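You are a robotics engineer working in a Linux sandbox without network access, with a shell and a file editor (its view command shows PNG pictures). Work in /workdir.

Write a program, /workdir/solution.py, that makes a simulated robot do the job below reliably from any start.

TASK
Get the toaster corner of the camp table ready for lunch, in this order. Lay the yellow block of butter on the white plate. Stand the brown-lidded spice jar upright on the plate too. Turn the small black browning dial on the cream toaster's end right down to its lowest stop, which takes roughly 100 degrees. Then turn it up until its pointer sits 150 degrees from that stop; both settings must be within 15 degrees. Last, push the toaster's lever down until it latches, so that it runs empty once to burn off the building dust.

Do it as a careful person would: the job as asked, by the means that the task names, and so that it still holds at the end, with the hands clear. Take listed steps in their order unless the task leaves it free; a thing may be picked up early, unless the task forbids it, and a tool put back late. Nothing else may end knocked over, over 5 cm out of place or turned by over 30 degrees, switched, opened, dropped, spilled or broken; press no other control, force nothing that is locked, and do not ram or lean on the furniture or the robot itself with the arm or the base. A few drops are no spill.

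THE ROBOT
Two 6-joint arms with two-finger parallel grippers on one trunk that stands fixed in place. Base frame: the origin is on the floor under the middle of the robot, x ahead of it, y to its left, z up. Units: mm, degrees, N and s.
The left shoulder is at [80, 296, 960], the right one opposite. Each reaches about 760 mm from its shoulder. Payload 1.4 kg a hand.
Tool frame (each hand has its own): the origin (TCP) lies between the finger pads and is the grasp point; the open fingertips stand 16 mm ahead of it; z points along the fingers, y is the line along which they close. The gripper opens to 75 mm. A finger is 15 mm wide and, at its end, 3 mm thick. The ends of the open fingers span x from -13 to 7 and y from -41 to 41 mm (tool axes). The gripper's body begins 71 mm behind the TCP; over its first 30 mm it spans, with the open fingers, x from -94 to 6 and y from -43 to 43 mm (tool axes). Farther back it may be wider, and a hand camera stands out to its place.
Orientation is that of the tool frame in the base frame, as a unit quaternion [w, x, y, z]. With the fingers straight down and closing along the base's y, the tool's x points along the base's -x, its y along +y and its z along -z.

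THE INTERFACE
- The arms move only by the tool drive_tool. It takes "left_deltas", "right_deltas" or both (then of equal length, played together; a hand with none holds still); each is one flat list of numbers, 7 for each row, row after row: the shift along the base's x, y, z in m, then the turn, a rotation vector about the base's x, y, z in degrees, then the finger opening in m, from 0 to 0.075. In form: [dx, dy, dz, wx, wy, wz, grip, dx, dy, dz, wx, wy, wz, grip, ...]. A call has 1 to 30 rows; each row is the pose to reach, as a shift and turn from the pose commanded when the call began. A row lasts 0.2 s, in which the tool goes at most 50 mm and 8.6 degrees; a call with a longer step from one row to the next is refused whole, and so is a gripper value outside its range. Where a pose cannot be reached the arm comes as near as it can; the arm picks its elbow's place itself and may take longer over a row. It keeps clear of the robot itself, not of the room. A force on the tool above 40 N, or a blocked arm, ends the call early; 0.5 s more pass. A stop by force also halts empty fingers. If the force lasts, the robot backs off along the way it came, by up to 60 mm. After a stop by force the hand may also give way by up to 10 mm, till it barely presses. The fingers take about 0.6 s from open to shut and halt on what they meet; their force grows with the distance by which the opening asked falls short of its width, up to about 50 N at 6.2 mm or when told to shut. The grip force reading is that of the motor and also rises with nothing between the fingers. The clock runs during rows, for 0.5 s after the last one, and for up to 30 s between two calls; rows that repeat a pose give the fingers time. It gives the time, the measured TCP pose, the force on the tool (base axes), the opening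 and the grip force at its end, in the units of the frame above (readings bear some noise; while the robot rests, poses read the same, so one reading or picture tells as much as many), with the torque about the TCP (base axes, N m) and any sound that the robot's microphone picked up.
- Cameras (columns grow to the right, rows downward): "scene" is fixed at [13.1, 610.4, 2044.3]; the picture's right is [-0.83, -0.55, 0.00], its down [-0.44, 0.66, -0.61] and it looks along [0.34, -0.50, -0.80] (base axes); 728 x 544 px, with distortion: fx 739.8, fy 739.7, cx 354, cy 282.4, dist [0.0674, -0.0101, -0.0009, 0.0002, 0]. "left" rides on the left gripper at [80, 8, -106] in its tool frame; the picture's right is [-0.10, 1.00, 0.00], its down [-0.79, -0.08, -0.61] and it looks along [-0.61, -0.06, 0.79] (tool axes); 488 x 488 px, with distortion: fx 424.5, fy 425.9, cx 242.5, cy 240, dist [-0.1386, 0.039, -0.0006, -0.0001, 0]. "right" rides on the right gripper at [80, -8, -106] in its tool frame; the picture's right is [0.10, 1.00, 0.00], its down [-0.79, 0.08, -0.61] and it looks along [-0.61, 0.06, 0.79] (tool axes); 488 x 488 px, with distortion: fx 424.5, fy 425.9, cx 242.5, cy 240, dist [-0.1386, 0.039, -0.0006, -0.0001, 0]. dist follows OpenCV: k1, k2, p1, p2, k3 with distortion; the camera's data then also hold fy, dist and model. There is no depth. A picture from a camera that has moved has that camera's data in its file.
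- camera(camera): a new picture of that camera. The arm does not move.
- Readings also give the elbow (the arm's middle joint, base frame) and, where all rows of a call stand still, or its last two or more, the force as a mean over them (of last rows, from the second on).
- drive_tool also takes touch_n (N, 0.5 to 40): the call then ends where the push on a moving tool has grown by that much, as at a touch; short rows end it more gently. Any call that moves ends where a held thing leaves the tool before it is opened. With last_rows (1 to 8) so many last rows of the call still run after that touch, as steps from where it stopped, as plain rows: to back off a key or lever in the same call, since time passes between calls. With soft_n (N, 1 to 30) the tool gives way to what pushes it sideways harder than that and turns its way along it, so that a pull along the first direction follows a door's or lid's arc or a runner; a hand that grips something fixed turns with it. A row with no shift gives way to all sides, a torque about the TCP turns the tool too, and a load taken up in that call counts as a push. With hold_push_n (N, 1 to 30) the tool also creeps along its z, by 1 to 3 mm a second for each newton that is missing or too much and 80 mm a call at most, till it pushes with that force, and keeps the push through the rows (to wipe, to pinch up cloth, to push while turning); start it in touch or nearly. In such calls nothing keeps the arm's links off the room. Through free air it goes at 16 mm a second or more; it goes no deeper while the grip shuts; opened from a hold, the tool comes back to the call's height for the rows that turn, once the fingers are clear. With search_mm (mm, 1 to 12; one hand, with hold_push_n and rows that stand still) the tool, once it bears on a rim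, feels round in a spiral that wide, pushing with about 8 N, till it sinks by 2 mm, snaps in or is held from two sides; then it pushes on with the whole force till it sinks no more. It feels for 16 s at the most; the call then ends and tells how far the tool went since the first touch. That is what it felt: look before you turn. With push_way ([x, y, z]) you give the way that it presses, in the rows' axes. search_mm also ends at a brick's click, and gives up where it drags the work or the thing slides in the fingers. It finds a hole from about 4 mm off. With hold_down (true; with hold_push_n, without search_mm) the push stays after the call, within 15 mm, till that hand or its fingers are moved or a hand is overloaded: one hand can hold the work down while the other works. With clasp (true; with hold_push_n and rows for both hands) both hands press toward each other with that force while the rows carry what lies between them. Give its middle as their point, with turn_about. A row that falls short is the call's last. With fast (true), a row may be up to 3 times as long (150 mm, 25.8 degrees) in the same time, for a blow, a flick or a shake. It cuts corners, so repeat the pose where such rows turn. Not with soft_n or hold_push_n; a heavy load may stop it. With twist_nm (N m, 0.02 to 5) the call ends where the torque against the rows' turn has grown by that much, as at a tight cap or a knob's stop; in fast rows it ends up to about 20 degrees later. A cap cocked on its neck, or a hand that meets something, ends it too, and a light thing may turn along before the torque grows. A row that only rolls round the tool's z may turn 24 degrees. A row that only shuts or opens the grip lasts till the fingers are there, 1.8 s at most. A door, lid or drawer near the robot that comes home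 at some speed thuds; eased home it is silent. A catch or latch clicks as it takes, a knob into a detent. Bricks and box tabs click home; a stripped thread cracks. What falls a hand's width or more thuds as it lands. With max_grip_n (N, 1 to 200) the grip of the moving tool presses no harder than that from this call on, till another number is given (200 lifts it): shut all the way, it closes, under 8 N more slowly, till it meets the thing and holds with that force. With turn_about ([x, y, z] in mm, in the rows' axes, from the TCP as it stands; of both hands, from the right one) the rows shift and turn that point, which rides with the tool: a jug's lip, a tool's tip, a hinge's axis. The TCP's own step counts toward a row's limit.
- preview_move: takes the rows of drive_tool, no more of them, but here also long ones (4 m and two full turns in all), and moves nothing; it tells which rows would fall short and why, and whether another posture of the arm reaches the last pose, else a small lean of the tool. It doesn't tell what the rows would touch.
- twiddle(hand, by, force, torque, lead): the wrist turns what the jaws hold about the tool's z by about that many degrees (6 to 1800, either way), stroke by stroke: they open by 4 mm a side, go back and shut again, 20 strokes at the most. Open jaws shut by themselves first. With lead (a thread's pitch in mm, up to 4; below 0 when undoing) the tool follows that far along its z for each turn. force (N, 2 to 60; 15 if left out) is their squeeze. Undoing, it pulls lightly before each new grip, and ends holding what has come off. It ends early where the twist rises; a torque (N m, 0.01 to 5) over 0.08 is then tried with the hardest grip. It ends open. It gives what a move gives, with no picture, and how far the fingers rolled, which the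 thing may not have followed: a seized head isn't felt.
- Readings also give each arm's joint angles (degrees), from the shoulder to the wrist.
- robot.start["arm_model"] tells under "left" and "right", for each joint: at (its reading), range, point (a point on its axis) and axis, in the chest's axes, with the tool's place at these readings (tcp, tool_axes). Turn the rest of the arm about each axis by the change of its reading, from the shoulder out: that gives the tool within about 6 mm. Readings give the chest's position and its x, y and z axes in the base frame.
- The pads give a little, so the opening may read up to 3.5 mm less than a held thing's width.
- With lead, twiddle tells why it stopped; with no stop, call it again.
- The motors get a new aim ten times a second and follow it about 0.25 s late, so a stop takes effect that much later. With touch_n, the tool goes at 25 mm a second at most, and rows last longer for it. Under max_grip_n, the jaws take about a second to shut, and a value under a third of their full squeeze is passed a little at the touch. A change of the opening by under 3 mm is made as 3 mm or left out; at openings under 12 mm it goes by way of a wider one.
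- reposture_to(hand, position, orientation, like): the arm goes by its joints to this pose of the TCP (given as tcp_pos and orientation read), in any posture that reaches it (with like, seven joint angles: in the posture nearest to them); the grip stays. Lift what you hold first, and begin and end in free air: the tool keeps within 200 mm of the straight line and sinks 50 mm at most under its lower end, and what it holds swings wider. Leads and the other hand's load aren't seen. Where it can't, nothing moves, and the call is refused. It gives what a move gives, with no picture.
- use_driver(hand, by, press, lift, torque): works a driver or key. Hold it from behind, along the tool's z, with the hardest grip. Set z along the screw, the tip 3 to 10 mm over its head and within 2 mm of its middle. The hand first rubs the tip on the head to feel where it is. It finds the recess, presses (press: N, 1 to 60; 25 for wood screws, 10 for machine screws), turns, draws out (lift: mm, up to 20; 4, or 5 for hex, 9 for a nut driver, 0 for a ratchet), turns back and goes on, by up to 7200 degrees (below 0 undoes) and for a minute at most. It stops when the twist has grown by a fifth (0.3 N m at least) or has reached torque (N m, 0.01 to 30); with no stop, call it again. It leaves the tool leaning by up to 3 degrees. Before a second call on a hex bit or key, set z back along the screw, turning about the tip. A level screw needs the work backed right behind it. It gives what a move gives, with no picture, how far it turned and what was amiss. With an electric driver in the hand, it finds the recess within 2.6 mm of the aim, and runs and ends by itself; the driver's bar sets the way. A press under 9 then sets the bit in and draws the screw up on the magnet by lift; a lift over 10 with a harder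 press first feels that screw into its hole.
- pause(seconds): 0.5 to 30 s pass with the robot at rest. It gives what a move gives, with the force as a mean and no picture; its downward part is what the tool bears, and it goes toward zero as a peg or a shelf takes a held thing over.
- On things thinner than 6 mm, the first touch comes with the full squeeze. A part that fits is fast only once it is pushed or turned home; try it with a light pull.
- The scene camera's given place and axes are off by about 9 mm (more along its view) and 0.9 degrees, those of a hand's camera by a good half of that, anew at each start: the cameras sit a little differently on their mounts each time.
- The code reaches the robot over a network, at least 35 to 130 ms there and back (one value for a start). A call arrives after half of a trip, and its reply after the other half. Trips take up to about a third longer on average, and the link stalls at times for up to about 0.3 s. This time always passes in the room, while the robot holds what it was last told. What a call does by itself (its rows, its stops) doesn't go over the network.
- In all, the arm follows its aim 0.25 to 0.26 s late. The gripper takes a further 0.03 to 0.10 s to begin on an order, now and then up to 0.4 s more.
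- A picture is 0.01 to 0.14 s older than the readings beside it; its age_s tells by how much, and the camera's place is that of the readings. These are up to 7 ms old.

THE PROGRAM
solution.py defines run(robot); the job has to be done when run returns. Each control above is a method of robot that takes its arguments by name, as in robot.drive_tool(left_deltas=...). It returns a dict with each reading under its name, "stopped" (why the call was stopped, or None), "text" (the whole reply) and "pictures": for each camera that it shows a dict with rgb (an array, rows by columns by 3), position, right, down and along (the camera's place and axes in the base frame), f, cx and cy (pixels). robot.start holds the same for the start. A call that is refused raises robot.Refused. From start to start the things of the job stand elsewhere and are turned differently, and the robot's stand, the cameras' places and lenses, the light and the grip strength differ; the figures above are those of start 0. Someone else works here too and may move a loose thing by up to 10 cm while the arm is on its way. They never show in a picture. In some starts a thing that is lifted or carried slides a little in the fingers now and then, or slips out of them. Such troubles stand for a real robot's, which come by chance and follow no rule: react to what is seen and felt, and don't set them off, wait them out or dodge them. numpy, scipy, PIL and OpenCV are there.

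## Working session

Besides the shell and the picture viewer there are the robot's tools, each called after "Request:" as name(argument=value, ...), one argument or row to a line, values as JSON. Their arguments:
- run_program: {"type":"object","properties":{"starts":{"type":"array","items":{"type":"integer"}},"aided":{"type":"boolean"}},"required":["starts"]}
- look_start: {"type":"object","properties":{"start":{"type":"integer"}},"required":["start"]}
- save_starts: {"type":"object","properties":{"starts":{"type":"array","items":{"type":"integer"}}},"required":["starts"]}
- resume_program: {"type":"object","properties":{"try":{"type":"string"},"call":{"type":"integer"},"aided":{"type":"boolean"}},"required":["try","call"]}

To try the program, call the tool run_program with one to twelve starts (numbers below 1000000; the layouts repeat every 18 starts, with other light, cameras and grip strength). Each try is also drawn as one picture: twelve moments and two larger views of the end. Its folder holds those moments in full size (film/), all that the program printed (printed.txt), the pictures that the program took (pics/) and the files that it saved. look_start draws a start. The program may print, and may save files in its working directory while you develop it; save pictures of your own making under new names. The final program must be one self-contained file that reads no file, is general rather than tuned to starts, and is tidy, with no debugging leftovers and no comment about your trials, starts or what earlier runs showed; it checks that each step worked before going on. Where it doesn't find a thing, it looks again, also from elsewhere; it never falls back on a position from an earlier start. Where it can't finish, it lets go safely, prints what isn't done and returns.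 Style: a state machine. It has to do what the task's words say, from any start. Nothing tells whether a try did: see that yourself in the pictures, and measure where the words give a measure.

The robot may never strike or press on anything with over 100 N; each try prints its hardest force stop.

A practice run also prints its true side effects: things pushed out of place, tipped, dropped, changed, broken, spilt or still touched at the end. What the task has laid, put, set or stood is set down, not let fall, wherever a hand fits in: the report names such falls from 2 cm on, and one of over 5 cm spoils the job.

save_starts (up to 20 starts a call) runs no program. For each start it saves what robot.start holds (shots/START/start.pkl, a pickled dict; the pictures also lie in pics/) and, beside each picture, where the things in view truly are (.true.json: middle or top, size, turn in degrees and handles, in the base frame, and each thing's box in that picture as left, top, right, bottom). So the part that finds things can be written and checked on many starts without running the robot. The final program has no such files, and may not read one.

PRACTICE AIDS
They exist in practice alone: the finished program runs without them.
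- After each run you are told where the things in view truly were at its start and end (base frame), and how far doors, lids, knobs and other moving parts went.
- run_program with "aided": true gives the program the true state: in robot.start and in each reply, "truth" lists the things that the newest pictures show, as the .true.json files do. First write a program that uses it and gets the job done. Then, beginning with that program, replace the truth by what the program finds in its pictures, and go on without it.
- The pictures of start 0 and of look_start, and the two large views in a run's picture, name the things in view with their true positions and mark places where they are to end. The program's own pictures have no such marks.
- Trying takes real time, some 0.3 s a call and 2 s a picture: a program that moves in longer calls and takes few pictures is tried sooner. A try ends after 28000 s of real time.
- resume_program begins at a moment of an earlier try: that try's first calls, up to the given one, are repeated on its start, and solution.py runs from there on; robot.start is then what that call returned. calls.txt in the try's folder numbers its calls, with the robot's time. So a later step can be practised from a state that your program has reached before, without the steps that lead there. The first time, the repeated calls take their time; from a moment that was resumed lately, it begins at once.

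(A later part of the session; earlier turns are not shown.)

```bash
cd /workdir && md5sum solution.py /tmp/cand1.py && cat dev/build.sh && cat dev/rec0.py && cat runs/050_start1047/printed.txt && wc -l src/*
```

```text
6afee1d9aa5708facd9b972dce401e15  solution.py
6afee1d9aa5708facd9b972dce401e15  /tmp/cand1.py
#!/bin/sh
cd /workdir; cat src/*.py $@ > solution.py; python3 -c "import ast;ast.parse(open('solution.py').read())"


# ======================================================================= practice recorder
import pickle, time, traceback
np.set_printoptions(precision=1, suppress=True, linewidth=200)
LOG, NOTES = [], []
def note(*a): NOTES.append(f"[{len(LOG)}] " + " ".join(str(x) for x in a))
class Rec:
    def __init__(s, robot):
        s._r = robot; s.start = robot.start; s.Refused = robot.Refused
        if "left" not in (s.start.get("pictures") or {}) or "left_opening" not in s.start:
            s.start = dict(robot.pause(seconds=0.5)); s.start["pictures"] = {h: robot.camera(camera=h)["pictures"][h] for h in SIDES}
    def __getattr__(s, name):
        f = getattr(s._r, name)
        def call(**kw):
            r = f(**kw); LOG.append(dict(call=name, kw=kw, reply=r)); return r
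        return call
def _wrap(cls, name, after=None, before=None):
    f = getattr(cls, name)
    def g(self, *a, **k):
        pre = before(self, *a, **k) if before else None
        try: r = f(self, *a, **k)
        except Trouble as t:
            note("TROUBLE in", name, t); raise
        if after: after(self, r, pre, *a, **k)
        return r
    setattr(cls, name, g)
def _follow(s, r, pre, path, *a, **k):
    q = np.atleast_2d(path)[-1]; off = forward(s.side, q).step_to(s.read); h = s.name; R = s.reply
    LOG[-1].update(arm=h, want=q, aim=s.aim, slack=s.slack, error=s.error.copy())
    snd = [l for l in R["text"].split("\n") if "sound" in l.lower() or "click" in l.lower() or "thud" in l.lower()]
    note(f" {h[0]} t{R['time']:.0f} n{len(np.atleast_2d(path))} at", s.pose.p.round(), "off", off, "dq", q - pre, "strain", s.strain, "F", np.round(R[h + "_wrist_force"]), "gap", s.gap, R[h + "_finger_force"], *snd)
_wrap(Arm, "follow", _follow, lambda s, *a, **k: s.joints)
def _view(s, r, pre):
    LOG[-1].update(arm=s.name, camera=(r.camera.p, r.camera.R), gap=s.gap)
    if pre is None and s.mount is not None: note("  mount", s.name, s.given_mount.step_to(s.mount))
_wrap(Arm, "view", _view, lambda s: s.mount)
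_wrap(Arm, "correct", lambda s, r, pre, *a: note("  correct", s.name, "by", s.error - pre, "error", s.error), lambda s, *a: s.error.copy())
def _locate(s, r, pre, model, *a, **k):
    if LOG: LOG[-1].setdefault("fits", []).append((model.parts, model.colour, model.contrast, r and (r.p, r.R), (s.camera.p, s.camera.R), s.hidden)); LOG[-1]['white'] = s.white
    note("  locate", model.colour, len(model.parts), r and (r.p.round(1), round(float(r.yaw), 1), np.round(s.match(model, r), 2).tolist()))
_wrap(View, "confirm", _locate)
_wrap(View, "pointer", lambda s, r, pre, *a: note("  pointer", r))
for _s in State:
    if hasattr(Job, _s.name.lower()): _wrap(Job, _s.name.lower(), before=lambda s, n=_s.name: note("==", n, *(() if n != "PICK" else (s.transfer.thing.name, s.transfer.arm.name, round(s.transfer.rating), "goal", s.transfer.goal.p))))
def _held(arm, tag):
    arm.view(); LOG[-1].update(held=tag, hand=(arm.pose.p, arm.pose.R), grip=(JOB.transfer.grip.p, JOB.transfer.grip.R), thing=JOB.transfer.thing.name)
    T = LOG[-1]["reply"].get("truth") or []
    if isinstance(T, dict): T = T.get("things") or sum((v if isinstance(v, list) else v.get("things", []) for v in T.values()), [])
    for t in T:
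        if t["name"] == {"butter": "butter", "jar": "lid", "fallen jar": "lid"}[JOB.transfer.thing.name]:
            note("  HELD", tag, t["name"], "centre-tcp", np.array(t["centre"]) - arm.pose.p, "tilt", t["tilt"], "foot", t["foot_top_z"], "box", t.get("box"), "gap", arm.gap)
def run(robot):
    global JOB
    job = JOB = Job(Rec(robot))
    try: globals().get("experiment", Job.run)(job)
    except Exception: print(traceback.format_exc()); note(traceback.format_exc())
    finally:
        open("notes.txt", "w").write("\n".join(NOTES) + "\n"); pickle.dump(LOG, open("log.pkl", "wb")); pickle.dump(job.robot.start, open("start.pkl", "wb"))
PICK: the butter is 18 mm from where it was
PICK: the butter is 22 mm from where it was
PICK: the left arm was stopped: stopped in row 4 (left hand): the held thing left the tool; the commanded pose is now the measured one
CARRY: the left arm was stopped: stopped in row 3 (left hand): the held thing left the tool; the commanded pose is now the measured one
the butter is set down again: it has slid in the fingers
PICK: the left arm cannot reach there
PICK: the butter has slipped out of the fingers
PICK: what the left hand sees does not lie as it was thought to
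not done: butter laid on the plate; spice jar stood on the plate; dial turned down to its stop; dial turned up by 150 degrees; lever latched
  232 src/10_head.py
  200 src/20_vision.py
  294 src/30_arm.py
  258 src/40_plan.py
  505 src/50_job.py
 1489 total
```

```bash
cd /workdir && cat src/10_head.py src/30_arm.py
```

```text
"""Gets the toaster corner ready: butter and spice jar onto the plate, dial set, lever latched.

The scene camera tells roughly where things are. The hand cameras, calibrated on their own
fingertips, guide the last stretch of each move. Units are mm and degrees, in the base frame.
"""
from contextlib import suppress
from dataclasses import dataclass
from enum import Enum, auto
from functools import cached_property
from itertools import islice, product

import cv2
import numpy as np
from scipy.spatial.transform import Rotation

# ---------------------------------------------------------------------------- geometry

X, Y, Z = np.eye(3)
norm = np.linalg.norm


def turn(vector):
    """The rotation matrix of a rotation vector in degrees; also of a stack of them."""
    vector = np.array(vector, float)
    matrices = Rotation.from_rotvec(vector.reshape(-1, 3), degrees=True).as_matrix()
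    return matrices.reshape(vector.shape + (3,))


def turn_vector(matrix):
    return Rotation.from_matrix(np.array(matrix)).as_rotvec(degrees=True)


def about(axis, angle):
    return turn(np.multiply.outer(angle, axis))


def wrap(angle, period=360.0):
    return (angle + period / 2) % period - period / 2


def bearing(vector):
    return np.degrees(np.arctan2(vector[..., 1], vector[..., 0]))


def lattice(*ranges):
    """All points of a grid, from one list of values for each axis."""
    return np.stack(np.meshgrid(*ranges, indexing="ij"), -1).reshape(-1, len(ranges)).astype(float)


def span(reach, step):
    return np.arange(-(reach // step), reach // step + 1) * step


class Pose:
    """A rigid frame, or a stack of them."""

    def __init__(self, p=(0, 0, 0), R=np.eye(3)):
        shape = np.broadcast_shapes(np.shape(p)[:-1], np.shape(R)[:-2])
        self.p, self.R = p + np.zeros(shape + (3,)), R + np.zeros(shape + (3, 3))

    def __call__(self, points):
        return np.asarray(points) @ self.R.swapaxes(-1, -2) + self.p[..., None, :]

    def __mul__(self, other):
        return Pose((self.R @ other.p[..., None])[..., 0] + self.p, self.R @ other.R)

    def __getitem__(self, index):
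        index = index if isinstance(index, tuple) else (index,)
        return Pose(self.p[(*index, slice(None))], self.R[(*index, slice(None), slice(None))])

    def inverse(self):
        return Pose(R=self.R.swapaxes(-1, -2)) * Pose(-self.p)

    def shifted(self, shift):
        return Pose(self.p + shift, self.R)

    def backed(self, distance):
        """Drawn back along its own z."""
        return self.shifted(-distance * self.R[..., 2])

    def nudged(self, step):
        """Shifted by step[:3] and turned about its own origin by step[3:]."""
        return Pose(self.p + step[..., :3], turn(step[..., 3:]) @ self.R)

    def step_to(self, other):
        return np.concatenate([other.p - self.p, turn_vector(other.R @ self.R.swapaxes(-1, -2))], -1)

    @property
    def yaw(self):
        return bearing(self.R[..., 0])


def line(*poses, pace=15.0):
    """Poses along straight legs through the given ones, about pace mm or pace / 5 degrees apart."""
    legs = []
    for start, end in zip(poses, poses[1:]):
        step = start.step_to(end)
        count = int(max(norm(step[:3]), 5 * norm(step[3:])) / pace) + 1
        legs.append(start.nudged(np.linspace(step / count, step, count)))
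    return Pose(np.vstack([leg.p for leg in legs]), np.vstack([leg.R for leg in legs]))


def pointing(heading, pitch):
    """The hand's orientation with the fingers pitched down from level and closing sideways."""
    return about(Z, heading) @ about(Y, np.add(pitch, 90.0))


def box(low, high, bevel=0.0):
    """The corners of a box, with its edges bevelled."""
    low, high = np.array(low, float), np.array(high, float)
    insets = bevel * (1 - np.eye(3)) if bevel else [np.zeros(3)]
    return np.array([c for d in insets for c in product(*zip(low + d, high - d))])


def drum(axis, rings, centre=(0, 0, 0), count=28):
    """Points on a round body about a coordinate axis; rings are (place on the axis, radius)."""
    a = np.arange(count) * 2 * np.pi / count
    points = np.vstack([np.c_[np.full(count, h), r * np.cos(a), r * np.sin(a)] for h, r in rings])
    return np.roll(points, axis, axis=1) + centre


@dataclass(frozen=True)
class Solid:
    """A box from low to high; with two coordinates, a ring about z from (radius, z) to (radius, z)."""
    low: tuple
    high: tuple
    rounding: float = 0.0

    def distance(self, points):
        if len(self.low) == 2:
            points = np.stack([np.hypot(points[..., 0], points[..., 1]), points[..., 2]], -1)
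        gaps = np.maximum(self.low - points, points - self.high) + self.rounding
        return norm(np.maximum(gaps, 0), axis=-1) + np.minimum(gaps.max(-1), 0) - self.rounding


# ---------------------------------------------------------------------------- the things

@dataclass(frozen=True, eq=False)
class Model:
    """Convex parts that stand out from their surroundings in one of a View's colour maps."""
    parts: list
    colour: str
    contrast: float     # a clear edge has at least this step in the colour map
    margin: float       # how far inside and outside the outline the coarse search looks
    agreement: tuple = (0.65, 0.65)     # the share of the outline in sight that must lie on edges, near and far

    @cached_property
    def middle(self):
        return np.vstack(self.parts).mean(0)


@dataclass(frozen=True, eq=False)
class Thing:
    """Its frame has z up and its origin on the table: under its middle, or under the toaster's dial."""
    name: str
    model: Model
    solids: list
    yaws: tuple = (0,)          # the turns that look different
    grips: Pose = None          # the ways to hold it
    spare_grips: Pose = None    # poorer ways, by its top, an end or askew, just to get it to a better place
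    width: float = 0.0          # between the fingers
    squeeze: float = 0.0        # N
    closings: tuple = (0.0,)    # the openings to try in turn; fingers told to shut would dent a soft thing
    skim: float = 0.0           # how high it is carried over the bare table
    skin: np.ndarray = None     # points on its surface that must clear other things
    marking: str = "bright"     # the colour map in which a slide between the fingers shows


TABLE_Z = 880.0
WORK_AREA = lattice(range(280, 780, 5), range(-340, 340, 5), [TABLE_Z])
WELL_HEIGHT, WELL_RADIUS = 6.0, 75.0
PLATE_PROFILE = (80, 92, 129, 130), (WELL_HEIGHT, 16, 25, 0)    # its height at these distances from its middle
DIAL = Pose((0, 0, 38))
DIAL_DEPTH, DIAL_WIDTH = 10.3, 23.0
LEVER_KNOB = Solid((-27.3, 13.5, 152.4), (-5.0, 46.5, 162.0))
LEVER_TRAVEL = 76.0

PANEL_PARTS = [drum(0, [(-DIAL_DEPTH, 10.2), (1 - DIAL_DEPTH, 11.2), (0, 11.5)], DIAL.p),
               drum(0, [(-3.7, 5.6), (-3, 6.3), (0, 6.3)], DIAL.p + 60 * Y),
               box((-1.1, 26.5, 72.3), (-1, 33.5, 150))]
LEVER_PART = box(LEVER_KNOB.low, LEVER_KNOB.high, bevel=1.8)
SLOT_PARTS = [box((51.2, y, 189.9), (216.5, y + 30, 190)) for y in (-12.6, 43.2)]
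TOASTER_END = Model(PANEL_PARTS + [LEVER_PART], "dark", 0.3, 3.0)
PANEL = Model(PANEL_PARTS, "dark", 0.3, 3.0)

CASE = Solid((0, -55, -30), (270, 115, 190), rounding=28.0)
MICROWAVE = Solid((-275, 350, 0), (200, 900, 278))
MICROWAVE_CONTROLS = Solid((-320, 385, 50), (-270, 900, 230))
COUNTER = Solid((-330, -1500, -400), (600, -290, 35))
TABLE_EDGE = -275.0     # from the toaster's end
LID = drum(2, [(85.5, 18.6), (101, 18.6), (102.5, 17.2)])
JAR_SKIN = drum(2, [(height, 21.5) for height in (0, 25, 50, 75, 103)], count=12)
LYING = Pose((-94, 0, 21.5), about(Y, 90.0))    # the jar's frame in that of the fallen jar, which is under its lid


def grips_at(places, headings, pitches):
    place, heading, pitch = lattice(range(len(places)), headings, pitches).T
    return Pose(np.array(places, float)[place.astype(int)], pointing(heading, pitch))


LYING_GRIPS = grips_at([(-37, 0, 25)], [*span(20, 10), *(180 + span(20, 10))], (40, 45, 50, 55, 60, 70))
TABLE = Thing("table", None, [Solid((-300, -1000, -400), (600, 1000, 0))])
FURNITURE = Thing("furniture", None, [MICROWAVE, MICROWAVE_CONTROLS, COUNTER])
TOASTER = Thing("toaster", Model(SLOT_PARTS + [LEVER_PART], "dark", 0.5, 5.0, (0.5, 0.5)), [CASE], yaws=(-6, 0, 6))
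LEVER = Thing("lever", Model([LEVER_PART], "dark", 0.3, 3.0), [LEVER_KNOB])
PLATE = Thing("plate", Model([drum(2, [(23, 134), (25, 134)], count=72)], "bright", 0.06, 6.0, (0.4, 0.4)),
              [Solid((-100, 0), (100, WELL_HEIGHT)), Solid((84, 0), (135, 18)), Solid((105, 0), (135, 25))])
BUTTER = Thing("butter", Model([box((-50, -27.5, 0), (50, 27.5, 36), bevel=2.2)], "yellow", 0.12, 5.0, (0.4, 0.4)),
               [Solid((-50, -27.5, 0), (50, 27.5, 36))], yaws=tuple(range(0, 180, 10)),
               grips=grips_at([(x, 0, 25) for x in (-9, 0, 9)], (0, 180), (40, 45, 50, 57, 65, 75, 87)),
               spare_grips=grips_at([(0, 0, 43.5), (-28, 0, 25), (0, 0, 25), (28, 0, 25)], (-20, 0, 20, 160, 180, 200),
                                    (36, 40, 45, 50, 57, 65, 75, 87)),
               width=55.0, squeeze=6.0, closings=tuple(np.linspace(53, 49, 9)), skim=20.0,
               skin=lattice(span(50, 25), span(27.5, 27.5), (0, 36)), marking="yellow")
JAR = Thing("jar", Model([LID], "brown", 0.12, 4.0, (0.45, 0.7)), [Solid((-21.5, 0), (21.5, 103))],
            grips=grips_at([(0, 0, 50), (0, 0, 58)], range(0, 360, 15), (30, 35, 40, 50, 60, 75)),
            width=43.0, squeeze=25.0, skim=5.0, skin=JAR_SKIN)
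FALLEN_JAR = Thing("fallen jar", Model([LYING(LID)], "brown", 0.12, 4.0, (0.35, 0.45)),
                   [Solid((-94, -21.5, 0), (9, 21.5, 43), rounding=10.0)], yaws=tuple(range(0, 180, 20)),
                   grips=LYING_GRIPS[LYING_GRIPS.R[:, 0, 2] < 0.6],     # from lower down its body hides its lid
                   width=43.0, squeeze=25.0, skim=20.0, skin=LYING(JAR_SKIN))
JARS = JAR, FALLEN_JAR

# Points of a finger in the tool frame, as (x, distance from the pad's face, z).
FINGERTIP = [(7, 0, 16), (7, 2.8, 16), (-4.1, 0, 16), (-4.1, 2.8, 16), (5.6, 0, -6), (5.6, 8, -6), (-22.3, 0, -6)]
FINGER_ROOT = [(6, 0, -3), (6, 8, -3), (-21, 0, -3), (-97, 0, -49), (-97, 0, -86), (7, 0, -86), (7, 30, -62)]


def finger_pair(points, opening):
    return [(np.array(points, float) + opening / 2 * Y) * [1, side, 1] for side in (1, -1)]



# ---------------------------------------------------------------------------- the arms

SIDES = {"right": 1.0, "left": -1.0}
JOINT_RANGES = np.array([[-148, 173], [-88, 118], [2, 175], [-88, 88], [2, 178], [-110, 110]])
UPPER_ARM, FOREARM, FOREARM_BEND, WRIST_LINK = 264.0, 252.2, 13.76, 74.0
WRIST_TO_TCP = Pose((44, 0, 166.3))
JOINT_PLAY = np.array([0.17, 0.7, 0.5, 0.42, 0.27, 0.25])   # how far friction lets a joint trail its aim
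ELBOW_JERK = 0.8        # the elbow sticks, then slips by about this much
PARKED = np.array([0, -40, 128, 76, 90, 0.0])
LOOKOUT = np.array([0, -40, 104, 84, 90, 0.0])
WIDE, FULL_SQUEEZE = 75.0, 200
EMPTY_GAP = 20.0        # fingers closer than this hold neither the butter nor the jar
ROOM_GOOD, ROOM_ENOUGH = 11.0, 25.0

# The right hand with its camera as spheres in the tool frame: x, y, z, radius. The left one is its mirror image.
HAND = np.vstack([np.c_[lattice((-80, -44, -8), span(30, 30), [-80]), np.full(9, 15)],
                  np.c_[lattice([-44], [0], (-110, -140, -170, -195)), np.full(4, 31)],
                  [(85, -8, -115, 16), (55, -6, -117, 9), (25, -4, -117, 9)]])
# A finger's surface as (x, distance from the pad's face, z), from the tip back.
FINGER_SKIN = np.array([(7, 1.5, 16), (-4, 1.5, 16), (6, 0, -6), (6, 8, -6), (-22, 0, -6),
                        (6, 0, -30), (6, 16, -30), (-22, 12, -30), (-42, 0, -28), (-70, 0, -43), (-96, 0, -48),
                        *lattice((6, -20, -45, -70, -95), [23], (-50, -66))])
# Toward its tip a finger is placed more exactly than the rest of the arm, so its clearance counts for more.
FINGER_WEIGHTS = np.interp(FINGER_SKIN[:, 2], (-50, -6), (1.2, 2.5))
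SHORTFALL = 8.0         # a stretched arm may end this far short of a pose
MOST_ERROR = 12.0       # the readings are never off by more degrees than this
CONTACT_LAG = 16.0      # a hand that falls behind its aim by this much more has met something


def shoulder_of(side):
    return np.array([60, -300 * side, 960])


def links(side, joints):
    """The frames of the elbow, the forearm's end, the wrist centre and the TCP."""
    q1, q2, q3, q4, q5, q6 = np.moveaxis(joints, -1, 0)
    shoulder = Pose(shoulder_of(side), about(Z, side * q1)) * Pose(20 * X, about(Y, q2 - 90))
    elbow = shoulder * Pose(UPPER_ARM * X, about(Y, q3 - FOREARM_BEND))
    forearm = elbow * Pose(FOREARM * X, about(Y, q4 + FOREARM_BEND))
    wrist = forearm * Pose(WRIST_LINK * X)
    hand = wrist * Pose(R=pointing(side * (90 - q5), 0) @ about(Z, side * q6))
    return elbow, forearm, wrist, hand * WRIST_TO_TCP


def forward(side, joints):
    return links(side, joints)[-1]


def solve(side, tcp):
    """The joint angles for TCP poses, and how much reach is to spare (below zero: out of reach)."""
    wrist = (tcp * WRIST_TO_TCP.inverse()).p - shoulder_of(side)
    heading = bearing(wrist)
    R = about(Z, -heading) @ tcp.R
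    pitch = np.arctan2(-R[..., 2, 2], R[..., 0, 2])
    swing = np.degrees(np.arcsin(np.clip(R[..., 1, 2], -1, 1)))
    roll = bearing((about(Y, -90.0) @ about(Z, -swing) @ about(Y, -np.degrees(pitch)) @ R)[..., 0])
    out = np.hypot(wrist[..., 0], wrist[..., 1]) - 20 - WRIST_LINK * np.cos(pitch)
    down = -wrist[..., 2] - WRIST_LINK * np.sin(pitch)
    stretch = np.hypot(out, down)
    bend = np.arccos(np.clip((stretch ** 2 - UPPER_ARM ** 2 - FOREARM ** 2) / (2 * UPPER_ARM * FOREARM), -1, 1))
    lift = np.arctan2(down, out) - np.arctan2(FOREARM * np.sin(bend), UPPER_ARM + FOREARM * np.cos(bend))
    lift, bend, pitch = np.degrees([lift, bend, pitch])
    joints = np.stack([side * heading, lift + 90, bend + FOREARM_BEND, pitch - lift - bend - FOREARM_BEND,
                       90 - side * swing, side * roll], -1)
    to_stops = np.minimum(joints - JOINT_RANGES[:, 0], JOINT_RANGES[:, 1] - joints).min(-1)
    return joints, np.minimum(UPPER_ARM + FOREARM - stretch, 3 * to_stops)


def joint_line(*stops):
    legs = [np.linspace(a, b, int(np.ceil(abs(b - a).sum() / 4.5)) + 1)[1:] for a, b in zip(stops, stops[1:])]
    return np.vstack([*legs, stops[-1]])


def spheres(side, joints):
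    """The arm and hand without the fingers, as centres and radii."""
    elbow, forearm, wrist, tcp = links(side, joints)
    centres = [elbow(lattice(np.linspace(0, FOREARM, 7), [0], [0])), forearm([40 * X]),
               wrist([0 * Z, 35 * Z, 70 * Z]), tcp(HAND[:, :3] * [1, side, 1])]
    return np.concatenate(centres, -2), np.r_[np.full(7, 42), np.full(4, 34), HAND[:, 3]]


def distance_to(world, points):
    """From each point to the nearest solid of the things in the world, a dict of their poses."""
    nearest = np.full(points.shape[:-1], np.inf)
    for thing, pose in world.items():
        local = (points - pose.p) @ pose.R
        for solid in thing.solids:
            nearest = np.minimum(nearest, solid.distance(local))
    return nearest


class Trouble(Exception):
    """A step went wrong; the state machine decides how to go on."""


class Arm:
    """One arm. Its methods take true poses; error is what the cameras found the readings to be off by."""

    def __init__(self, robot, name):
        self.robot, self.name, self.side = robot, name, SIDES[name]
        self.error = np.zeros(6)
        self.opening = WIDE
        self.slack = np.zeros(6)        # where each joint's aim stands within its play
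        self._take(robot.start)
        self.aim = self.joints
        self.given_mount = self.read.inverse() * camera_of(robot.start["pictures"][name])
        self.mount = None               # the camera's pose in the tool frame, once found
        self.white = None               # the table's colour in this camera's first, wide view

    def _take(self, reply):
        self.reply = reply
        w, x, y, z = reply[f"{self.name}_orientation"]
        self.read = Pose(reply[f"{self.name}_tcp_pos"], Rotation.from_quat([x, y, z, w]).as_matrix())

    @property
    def joints(self):
        return solve(self.side, self.read)[0]

    @property
    def strain(self):
        """How far the joints' aims lie beyond them, apart from their play: the mark of a load."""
        return self.aim - self.joints - self.slack

    @property
    def lag(self):
        """The same strain, as the shift and turn of the hand."""
        return self.read.step_to(forward(self.side, self.aim - self.slack))

    @property
    def pose(self):
        return self.read.nudged(self.error)

    @property
    def gap(self):
        return self.reply[f"{self.name}_opening"]

    @property
    def squeeze(self):
        return self.reply[f"{self.name}_finger_force"]

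    @property
    def is_empty(self):
        return self.gap < EMPTY_GAP or self.squeeze < 0.5

    def solve(self, poses):
        return solve(self.side, poses.nudged(-self.error))

    def room(self, joints, world, opening=WIDE, tips=True):
        """The clearance of the arm from the world at these joint angles, with or without the fingertips."""
        centres, radii = spheres(self.side, joints)
        first = 0 if tips else 2
        fingers = forward(self.side, joints).nudged(self.error)(np.vstack(finger_pair(FINGER_SKIN[first:], opening)))
        return np.minimum((distance_to(world, centres + self.error[:3]) - radii).min(-1),
                          (np.tile(FINGER_WEIGHTS[first:], 2) * distance_to(world, fingers)).min(-1))

    def rate(self, poses, world, opening=WIDE, tips=True, doubt=0.0):
        """For a stack of poses, the lesser of the reach to spare and the clearance beyond doubt."""
        joints, rating = self.solve(poses)
        within = rating > 0
        if within.any():
            rating[within] = np.minimum(rating[within], self.room(joints[within], world, opening, tips) - doubt)
        return np.minimum(rating, ROOM_ENOUGH)

    def follow(self, path, more_strain=0.0, **options):
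        """Drives the joints along a path, leading each by its play, its strain and any more that is foreseen."""
        path = np.atleast_2d(path)
        slacks, slack = [], self.slack
        for step in np.diff(path, axis=0, prepend=[self.joints]):
            slack = np.clip(slack + 6 * step, -JOINT_PLAY, JOINT_PLAY)
            slacks.append(slack)
        aims = path + slacks + self.strain + more_strain
        for first in range(0, len(path), 30):
            rows = forward(self.side, self.aim).step_to(forward(self.side, aims[first:first + 30]))
            rows = np.c_[rows[:, :3] / 1000, rows[:, 3:], np.full(len(rows), self.opening / 1000)]
            self._take(self.robot.drive_tool(**{f"{self.name}_deltas": rows.ravel().tolist()}, **options))
            if self.reply["stopped"]:
                self.aim, self.slack = self.joints, np.zeros(6)
                raise Trouble(f"the {self.name} arm was stopped: {self.reply['stopped']}")
            self.aim, self.slack = aims[first + len(rows) - 1], slacks[first + len(rows) - 1]

    def glide(self, *poses, pace=15.0, **options):
        """Moves the hand along straight legs."""
        joints, spare = self.solve(line(self.pose, *poses, pace=pace))
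        if spare[-1] < -SHORTFALL:
            raise Trouble(f"the {self.name} arm cannot reach there")
        self.follow(joints, **options)

    def settle(self, pose, within=3.0, most_lag=CONTACT_LAG, **options):
        """Goes to a pose and corrects until the readings agree with it, sparing the elbow small steps."""
        free = self.lag
        for _ in range(4):
            off = self.pose.step_to(pose)
            if norm(off[:3]) < within and norm(off[3:]) < 3:
                return
            if norm(off) > 10 or abs(self.solve(pose)[0] - self.joints)[2] > ELBOW_JERK:
                self.glide(pose, **options)
            else:
                slopes = self.read.step_to(forward(self.side, self.joints + 0.01 * np.diag([1, 1, 0, 1, 1, 1]))) / 0.01
                self.follow(self.joints + np.linalg.lstsq(slopes.T, off, rcond=0.01)[0])
            if norm((self.lag - free)[:3]) > most_lag:
                raise Trouble(f"the {self.name} hand has met something")

    def back_off(self, distance, rise=10.0):
        """Stops pressing and draws the hand back along its fingers and up, if it can."""
        joints, spare = self.solve(line(self.pose, self.pose.backed(distance).shifted(rise * Z), pace=10.0))
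        path = np.vstack([[self.joints] * 2, joints if spare.min() > 0 else self.joints])
        self.follow(path, more_strain=-np.outer(np.minimum(np.arange(1, len(path) + 1) / 3, 1), self.strain))

    def set_fingers(self, opening, squeeze=None):
        self.opening = opening
        self.follow([self.joints] * (8 if squeeze else 2), max_grip_n=squeeze or FULL_SQUEEZE)

    def grasp(self, thing):
        """Closes the fingers on a thing, a little farther each time, until they hold it."""
        for closing in thing.closings:
            self.set_fingers(closing, thing.squeeze)
            if self.squeeze > 0.6 * thing.squeeze:
                break
            self.set_fingers(WIDE)
        if abs(self.gap - thing.width) > 7:
            raise Trouble(f"the {thing.name} is not gripped: the fingers are {self.gap:.0f} mm apart")

    def view(self):
        """A new picture from the hand's camera, with the fingers left out."""
        picture = self.robot.camera(camera=self.name)["pictures"][self.name]
        self.read = camera_of(picture) * self.given_mount.inverse()
        if self.mount is None and self.gap > 60:
            self.mount = self._find_mount(View(picture, self.pose * self.given_mount, self.white))
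        view = View(picture, self.pose * (self.mount or self.given_mount), self.white)
        self.white = view.white
        view.hide(self.pose(part) for points in (FINGERTIP, FINGER_ROOT) for part in finger_pair(points, self.gap))
        return view

    def _find_mount(self, view):
        tips = Model(finger_pair(FINGERTIP, self.gap), "dark", 0.25, 1.5)
        places = self.pose.p + lattice(span(15, 1), span(15, 1), span(15, 3)) @ view.camera.R.T
        hand = view.fit(tips, view.search(tips, places, [self.pose.R]) or self.pose, (4, 4, 4, 0.4, 0.4, 0.4))
        view.hide(hand(part) for part in finger_pair(FINGER_ROOT, self.gap))
        return hand.inverse() * view.camera if view.match(tips, hand)[1] > 0.85 else None

    def imprint(self, colour):
        """The edges across the strip of a new picture that shows what lies between the fingers."""
        view = self.view()
        column = int(view.project(self.pose.p)[0])
        image = cv2.GaussianBlur(view.colours[colour], (0, 0), 3)
        return np.diff(image[:int(0.8 * len(image)), column - 35:column + 35], axis=0)

    def correct(self, seen, true):
        """Takes in that the hand's camera saw a thing at one pose which truly has another."""
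        error = self.read.step_to(true * seen.inverse() * self.pose)
        if norm(error[3:]) > MOST_ERROR:
            raise Trouble(f"what the {self.name} hand sees does not lie as it was thought to")
        self.error = error

    def bodies(self):
        """Convex bodies that cover the arm and its fingers."""
        centres, radii = spheres(self.side, self.joints)
        ball = drum(2, [(-1, 0.5), (0, 1.15), (1, 0.5)], count=8)
        return ([centre + self.error[:3] + (radius + 10) * ball for centre, radius in zip(centres, radii)]
                + [self.pose(np.vstack(finger_pair(FINGER_SKIN, self.gap + 10)))])

    def way(self, start, goal, world):
        """A path of joint angles that keeps about as clear of the world as its ends do, or None."""
        ends = np.array([start, goal])
        start_room, goal_room = self.room(ends, world, self.opening)
        wanted = min(start_room - 2, max(goal_room - 2, 0), ROOM_ENOUGH)
        best, best_room = None, min(wanted, ROOM_GOOD) - 1
        for via in sorted([goal, *self.waypoints(ends)], key=lambda via: abs(ends - via).sum().round(3)):
            path = joint_line(start, via, goal)
            room = self.room(path, world, self.opening).min()
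            if room >= wanted:
                return path
            if room > best_room:
                best, best_room = path, room
        return best

    def waypoints(self, ends):
        """Postures that are drawn in, raised or swung to the robot's middle from the ends and middle of a way."""
        out, up = lattice((0, -50, -110, -180), (0, 50, 110)).T
        inner = ends[:, 0].max()
        for joints in (*ends, ends.mean(0), PARKED):
            for heading in {joints[0], inner, inner + 12}:
                tcp = forward(self.side, np.r_[heading, joints[1:]])
                vias, spare = solve(self.side, tcp.shifted(np.c_[out, 0 * out, up] @ about(Z, self.side * heading).T))
                yield from vias[spare > 10]

    def travel(self, goal, world):
        """Takes the empty hand to these joint angles, clear of the world."""
        path = self.way(self.joints, goal, world)
        if path is None:
            raise Trouble(f"the {self.name} arm finds no clear way")
        self.aim = self.joints + self.slack + np.clip(self.strain, -1, 1)   # a free hand bears no load
        self.follow(path)
```

```bash
cd /workdir && cat src/40_plan.py
```

```text
# ---------------------------------------------------------------------------- planning

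HOVER = 75.0            # how far back from a grip the hand stops to look
CARRY_HEIGHT = 42.0     # of a thing's foot above the table, to cross the plate's rim
TIP_GAP = 1.5           # between the fingertips and the case, at the dial
DIAL_OPENING = 38.0
LEVER_SPOT = np.array([-14.5, 30.0, 162.0])     # where the lever is pressed
BUTTER_OFFSET = 28.0    # from the middle of the plate, to leave room for the jar


def without(world, thing):
    return {other: pose for other, pose in world.items() if other is not thing}


@dataclass
class Transfer:
    """Which arm takes a thing where, with what grip (the hand's pose in the thing's frame)."""
    arm: Arm
    thing: Thing
    grip: Pose
    goal: Pose
    rating: float               # the least room on the way, or reach to spare
    sequel: "Transfer" = None   # the second leg of a relay


def rating_of(plan):
    return plan.rating if plan else 0.0


def squared(thing, grips):
    """The grips once the closing fingers have turned a long thing square to themselves."""
    skew = 0.0 if thing is JAR else wrap(bearing(grips.R[..., 1]) - 90, 180)
    return Pose(grips.p, about(Z, -skew) @ grips.R)


def raised(thing, poses, height):
    """The poses with the thing's lowest point at this height above the table."""
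    return poses.shifted((TABLE_Z + height - poses(thing.skin)[..., 2:].min(-2)) * Z)


def resting(plate, thing, pose):
    """The pose tilted about the thing's seen part, and raised or lowered, until it rests on the table or the plate."""
    pivot = pose([thing.model.middle])[0]
    tilts = lattice(span(24, 2), span(24, 2), [0])
    poses = Pose(pivot, turn(tilts)) * pose.shifted(-pivot)
    points = poses(thing.skin)
    ground = TABLE_Z + np.interp(norm(points[..., :2] - plate.p[:2], axis=-1), *PLATE_PROFILE)
    lifts = (ground - points[..., 2]).max(-1)
    lowest = (points[..., 2].mean(-1) + lifts + 0.07 * norm(tilts, axis=1)).argmin()
    return poses[lowest].shifted(lifts[lowest] * Z)


def edge_risk(world, poses):
    """How much too near the table's front edge these places are for a thing that may topple."""
    return np.maximum(TABLE_EDGE + 150 - (world[TABLE].inverse() * poses).p[..., 0], 0)


def carry_way(arm, world, thing, grip, start, goal):
    """The best way for a held thing: its rating, a part that skims the table, and a raised part up to the goal."""
    rest = without(world, thing)

    def rate(way):
        room = distance_to(without(rest, TABLE), way(thing.skin)).min(-1)
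        return np.minimum(arm.rate(way * grip, rest, thing.width), 1.5 * room)

    across = np.cross(Z, goal.p - start.p) / max(norm(goal.p - start.p), 1.0)
    best = -np.inf, None, None
    for aside in (0, 45, -45, 90, -90, 140, -140):
        way = line(start, start, start.nudged(start.step_to(goal) / 2).shifted(aside * across), goal, pace=25.0)
        low = raised(thing, way, thing.skim)
        room = np.minimum.accumulate(rate(low))
        count = (room > np.clip(room[0] - 2, 0, ROOM_GOOD + 4)).sum()
        gate = max(count - 1, 0)
        floor = 0.0 if count else start(thing.skin)[:, 2].min() - TABLE_Z
        for height in (thing.skim, CARRY_HEIGHT, 70.0, 130.0):
            high = raised(thing, way[gate:], max(height, floor))
            rating = min(rate(high).min(), room[gate] if count else np.inf)
            rating -= 0.02 * abs(aside) + max(0.02 * height, 0.2 * (height - CARRY_HEIGHT))
            if thing is JAR and height > thing.skim:
                rating -= 0.06 * edge_risk(world, high[0])
            if rating > best[0]:
                best = rating, low[:count], high
            if rating > ROOM_GOOD:
                break
        if best[0] > ROOM_ENOUGH - 4:
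            break
    return best


def rate_holds(arm, world, poses, grips):
    """For each pose of a thing and each grip, the room that the arm has on its way in."""
    hands = poses[..., None] * grips
    rating = arm.rate(hands, world)
    for back in np.linspace(0, HOVER, 4)[1:]:
        usable = rating > 0
        rating[usable] = np.minimum(rating[usable], arm.rate(hands[usable].backed(back), world, doubt=back / 15))
    return rating


def rate_transfer(plan, world):
    """The least room that a transfer and its sequel leave, from the way in to the way out."""
    arm, thing, start = plan.arm, plan.thing, world[plan.thing]
    hold = squared(thing, plan.grip)
    rating = min(rate_holds(arm, world, start, plan.grip[None])[0],
                 rate_holds(arm, without(world, thing), plan.goal, hold[None])[0],
                 carry_way(arm, world, thing, hold, start * plan.grip * hold.inverse(), plan.goal)[0] + 4)
    return min(rating, rate_transfer(plan.sequel, {**world, thing: plan.goal})) if plan.sequel else rating


def plan_transfer(arms, world, thing, all_grips, goals, merits, plan_sequel=None):
    """The transfer to one of the goals that leaves the most room, or None; merits rank the goals."""
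    if not len(merits):
        return None
    start, options = world[thing], []
    merits = merits - 0.03 * norm(start.step_to(goals)[:, 3:], axis=1)
    for arm in arms:
        pick = rate_holds(arm, world, start, all_grips)
        grips, pick = all_grips[pick > 0], pick[pick > 0]
        if len(pick):
            holds = squared(thing, grips)
            place = rate_holds(arm, without(world, thing), goals, holds)
            rating = np.minimum(pick, place)
            strays = norm(grips.p - thing.grips.p.min(0) * Z, axis=1) + 0.4 * norm(grips.step_to(holds), axis=1)
            bonus = 0.1 * (pick + place) - 0.5 * strays - 3 * grips.R[:, 2, 2] + merits[:, None]
            for k, g in enumerate(np.where(rating > 0, rating + bonus, -np.inf).argmax(1)):
                if rating[k, g] > 0:
                    options.append((Transfer(arm, thing, grips[g], goals[k], rating[k, g]), bonus[k, g]))
    best, best_score = None, -np.inf
    for plan, bonus in sorted(options, key=lambda option: -option[0].rating - option[1])[:30]:
        needed = max(best_score - bonus, 0)
        if plan.rating > needed:
            plan.rating = rate_transfer(plan, world)
        if plan.rating > needed and plan_sequel:
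            plan.sequel = plan_sequel({**world, thing: plan.goal})
            plan.rating = min(plan.rating, rating_of(plan.sequel))
        if plan.rating > needed:
            best, best_score = plan, plan.rating + bonus
            if plan.sequel and plan.rating > ROOM_GOOD + 2:
                break
    return best


def table_goals(world, thing, posture=Pose()):
    """Free poses for a thing on the table, and their merits."""
    x, y, yaw = lattice((-225, -180, -135, -90), range(-190, 111, 50), range(0, 360, 20)).T
    spots = world[TABLE] * Pose(np.c_[x, y, 0 * x], about(Z, yaw)) * posture
    outlines = spots(thing.skin) * [1, 1, 0] + (TABLE_Z + 24) * Z
    spots = spots[distance_to(without(world, thing), outlines).min(-1) > 20]
    ways = norm(spots.p - world[thing].p, axis=1) + 2 * norm(spots.p - world[PLATE].p, axis=1)
    return spots, -0.015 * ways - (0.0 if thing is BUTTER else 0.06) * edge_risk(world, spots)


def proper_goals(world, thing):
    """Poses where a thing belongs, and their merits: in the plate's well, or for the fallen jar upright."""
    well = world[PLATE].p + WELL_HEIGHT * Z
    if thing is FALLEN_JAR:
        return table_goals(world, thing, LYING.inverse())
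    if thing is JAR:
        return Pose(roomiest_spot(world)[0], about(Z, np.arange(0, 360, 15))), np.zeros(24)
    yaw, side = lattice(range(0, 360, 10), (-1, 1)).T
    turns = about(Z, yaw)
    away = side[:, None] * turns[..., 1]
    to_jar = world[JAR].p - well
    return Pose(well + BUTTER_OFFSET * away, turns), -4 * away @ to_jar / max(norm(to_jar), 1.0)


def plan_route(arms, world, thing, goals, merits):
    """A transfer to one of the goals, or to a spot on the table from where it goes on with more room, or None."""
    rest, grips = without(world, thing), thing.grips
    direct = plan_transfer(arms, world, thing, grips, goals, merits)
    if rating_of(direct) > ROOM_GOOD:
        return direct
    spots, nearness = table_goals(world, thing)
    places = np.array([rate_holds(arm, rest, goals, squared(thing, grips)) for arm in arms])
    onward = np.max([np.minimum(rate_holds(arm, rest, spots, grips), place.max(0)).max(1)
                     for arm, place in zip(arms, places)], axis=0)
    needed = rating_of(direct) + 3
    good, within = onward > needed, places.max((0, 2)) > needed
    for first_grips in filter(None, (grips, thing.spare_grips)):
        relay = plan_transfer(arms, world, thing, first_grips, spots[good], (0.7 * onward + nearness)[good],
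                              lambda world: plan_transfer(arms, world, thing, grips, goals[within], merits[within]))
        if max(rating_of(relay), rating_of(direct)) > 3:
            break
    return relay if rating_of(relay) > needed or not direct else direct


def plan_next(arms, world, thing):
    """The next transfer that gets a thing toward where it belongs, or None. It may take the jar out of the way."""
    goals = proper_goals(world, thing)
    plan = plan_route(arms, world, thing, *goals)
    if thing is not BUTTER or rating_of(plan) > ROOM_GOOD:
        return plan
    needed = rating_of(plan) + 3
    unhindered = plan_route(arms, without(world, JAR), thing, *goals)
    if rating_of(unhindered) < needed:
        return plan
    spots, nearness = table_goals(world, JAR)
    ratings = {place: rate_transfer(unhindered, {**world, JAR: Pose(place)}) for place in set(map(tuple, spots.p))}
    rating = np.array([ratings[tuple(place)] for place in spots.p])
    clearing = plan_transfer(arms, world, JAR, JAR.grips, spots[rating > needed], (rating + nearness)[rating > needed])
    return clearing if rating_of(clearing) > needed else plan


def plan_look(arms, world, point):
    """An arm and a pose of its hand from which its camera looks down on a point."""
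    heading, pitch = lattice(span(60, 15), range(45, 80, 10)).T
    hands = Pose(point, pointing(heading, pitch)) * Pose((35, 0, -150))
    ratings = np.array([arm.rate(hands, world) for arm in arms])
    which, best = np.unravel_index((ratings + 0.2 * pitch - 0.03 * abs(heading - 20)).argmax(), ratings.shape)
    return arms[which], hands[best]


def roomiest_spot(world):
    """The place in the plate's well that is farthest from the rim and, more so, from the butter, and how far."""
    offsets = lattice(span(56, 4), span(56, 4), [0])
    spots = world[PLATE].p + WELL_HEIGHT * Z + offsets
    free = np.minimum(distance_to({BUTTER: world[BUTTER]}, spots + 15 * Z) - 9, WELL_RADIUS - norm(offsets, axis=1))
    return spots[free.argmax()], free.max()


def dial_hold(toaster, tilt, swing):
    """The hand at the dial, tilted off its axis and swung about it, the fingertips just short of the case."""
    R = pointing(0, tilt)
    hold = Pose((-TIP_GAP, 0, -4) - R @ FINGERTIP[2], R)
    return toaster * DIAL * Pose(R=about(X, swing)) * hold


def plan_strokes(arms, world):
    """The arm, the tilt and the range of swings that turn the dial farthest in one stroke, or None."""
    toaster, swings = world[TOASTER], span(90, 2.5)
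    best, best_score = None, -np.inf
    for arm, tilt in product(arms, range(20, 56, 2)):
        hands = dial_hold(toaster, tilt, swings)
        rating = np.minimum(arm.rate(hands, world, DIAL_OPENING, tips=False), arm.solve(hands)[1] / 2)
        for room, merit in (0, -6), (2, 2), (4, 4), (6, 6), (8, 8), (11, 11):
            free = swings[rating > room]
            for run in np.split(free, np.flatnonzero(np.diff(free) > 3) + 1):
                score = np.interp(len(run), (6, 11, 19), (0, 20, 27)) + merit - 0.1 * tilt
                if len(run) > 5 and score > best_score:
                    best, best_score = (arm, tilt, run[0], run[-1]), score
    return best


def plan_push(arms, world):
    """The arm, its pose for a look at the toaster's end and that with its fingertips on the lever, or None."""
    toaster = world[TOASTER]
    heading, pitch = lattice(span(40, 5), np.arange(5, 41, 2.5)).T
    R = pointing(heading, pitch)
    hands = toaster * Pose(LEVER_SPOT - R @ FINGERTIP[0], R)
    forearm = WRIST_TO_TCP.shifted(WRIST_LINK * Z)
    looks = hands.shifted(8 * Z) * forearm.inverse() * Pose(R=about(Y, 20.0)) * forearm
    ways = hands[:, None].shifted(np.outer(np.linspace(-LEVER_TRAVEL, 8, 5), Z))
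    ratings = np.array([np.minimum(arm.rate(ways, without(world, LEVER), 0.0, tips=False).min(1),
                                   arm.rate(looks, world, doubt=5.0)) for arm in arms])
    which, best = np.unravel_index((ratings - 0.1 * abs(heading) + 0.2 * pitch).argmax(), ratings.shape)
    return (arms[which], looks[best], hands[best]) if ratings[which, best] > 0 else None
```

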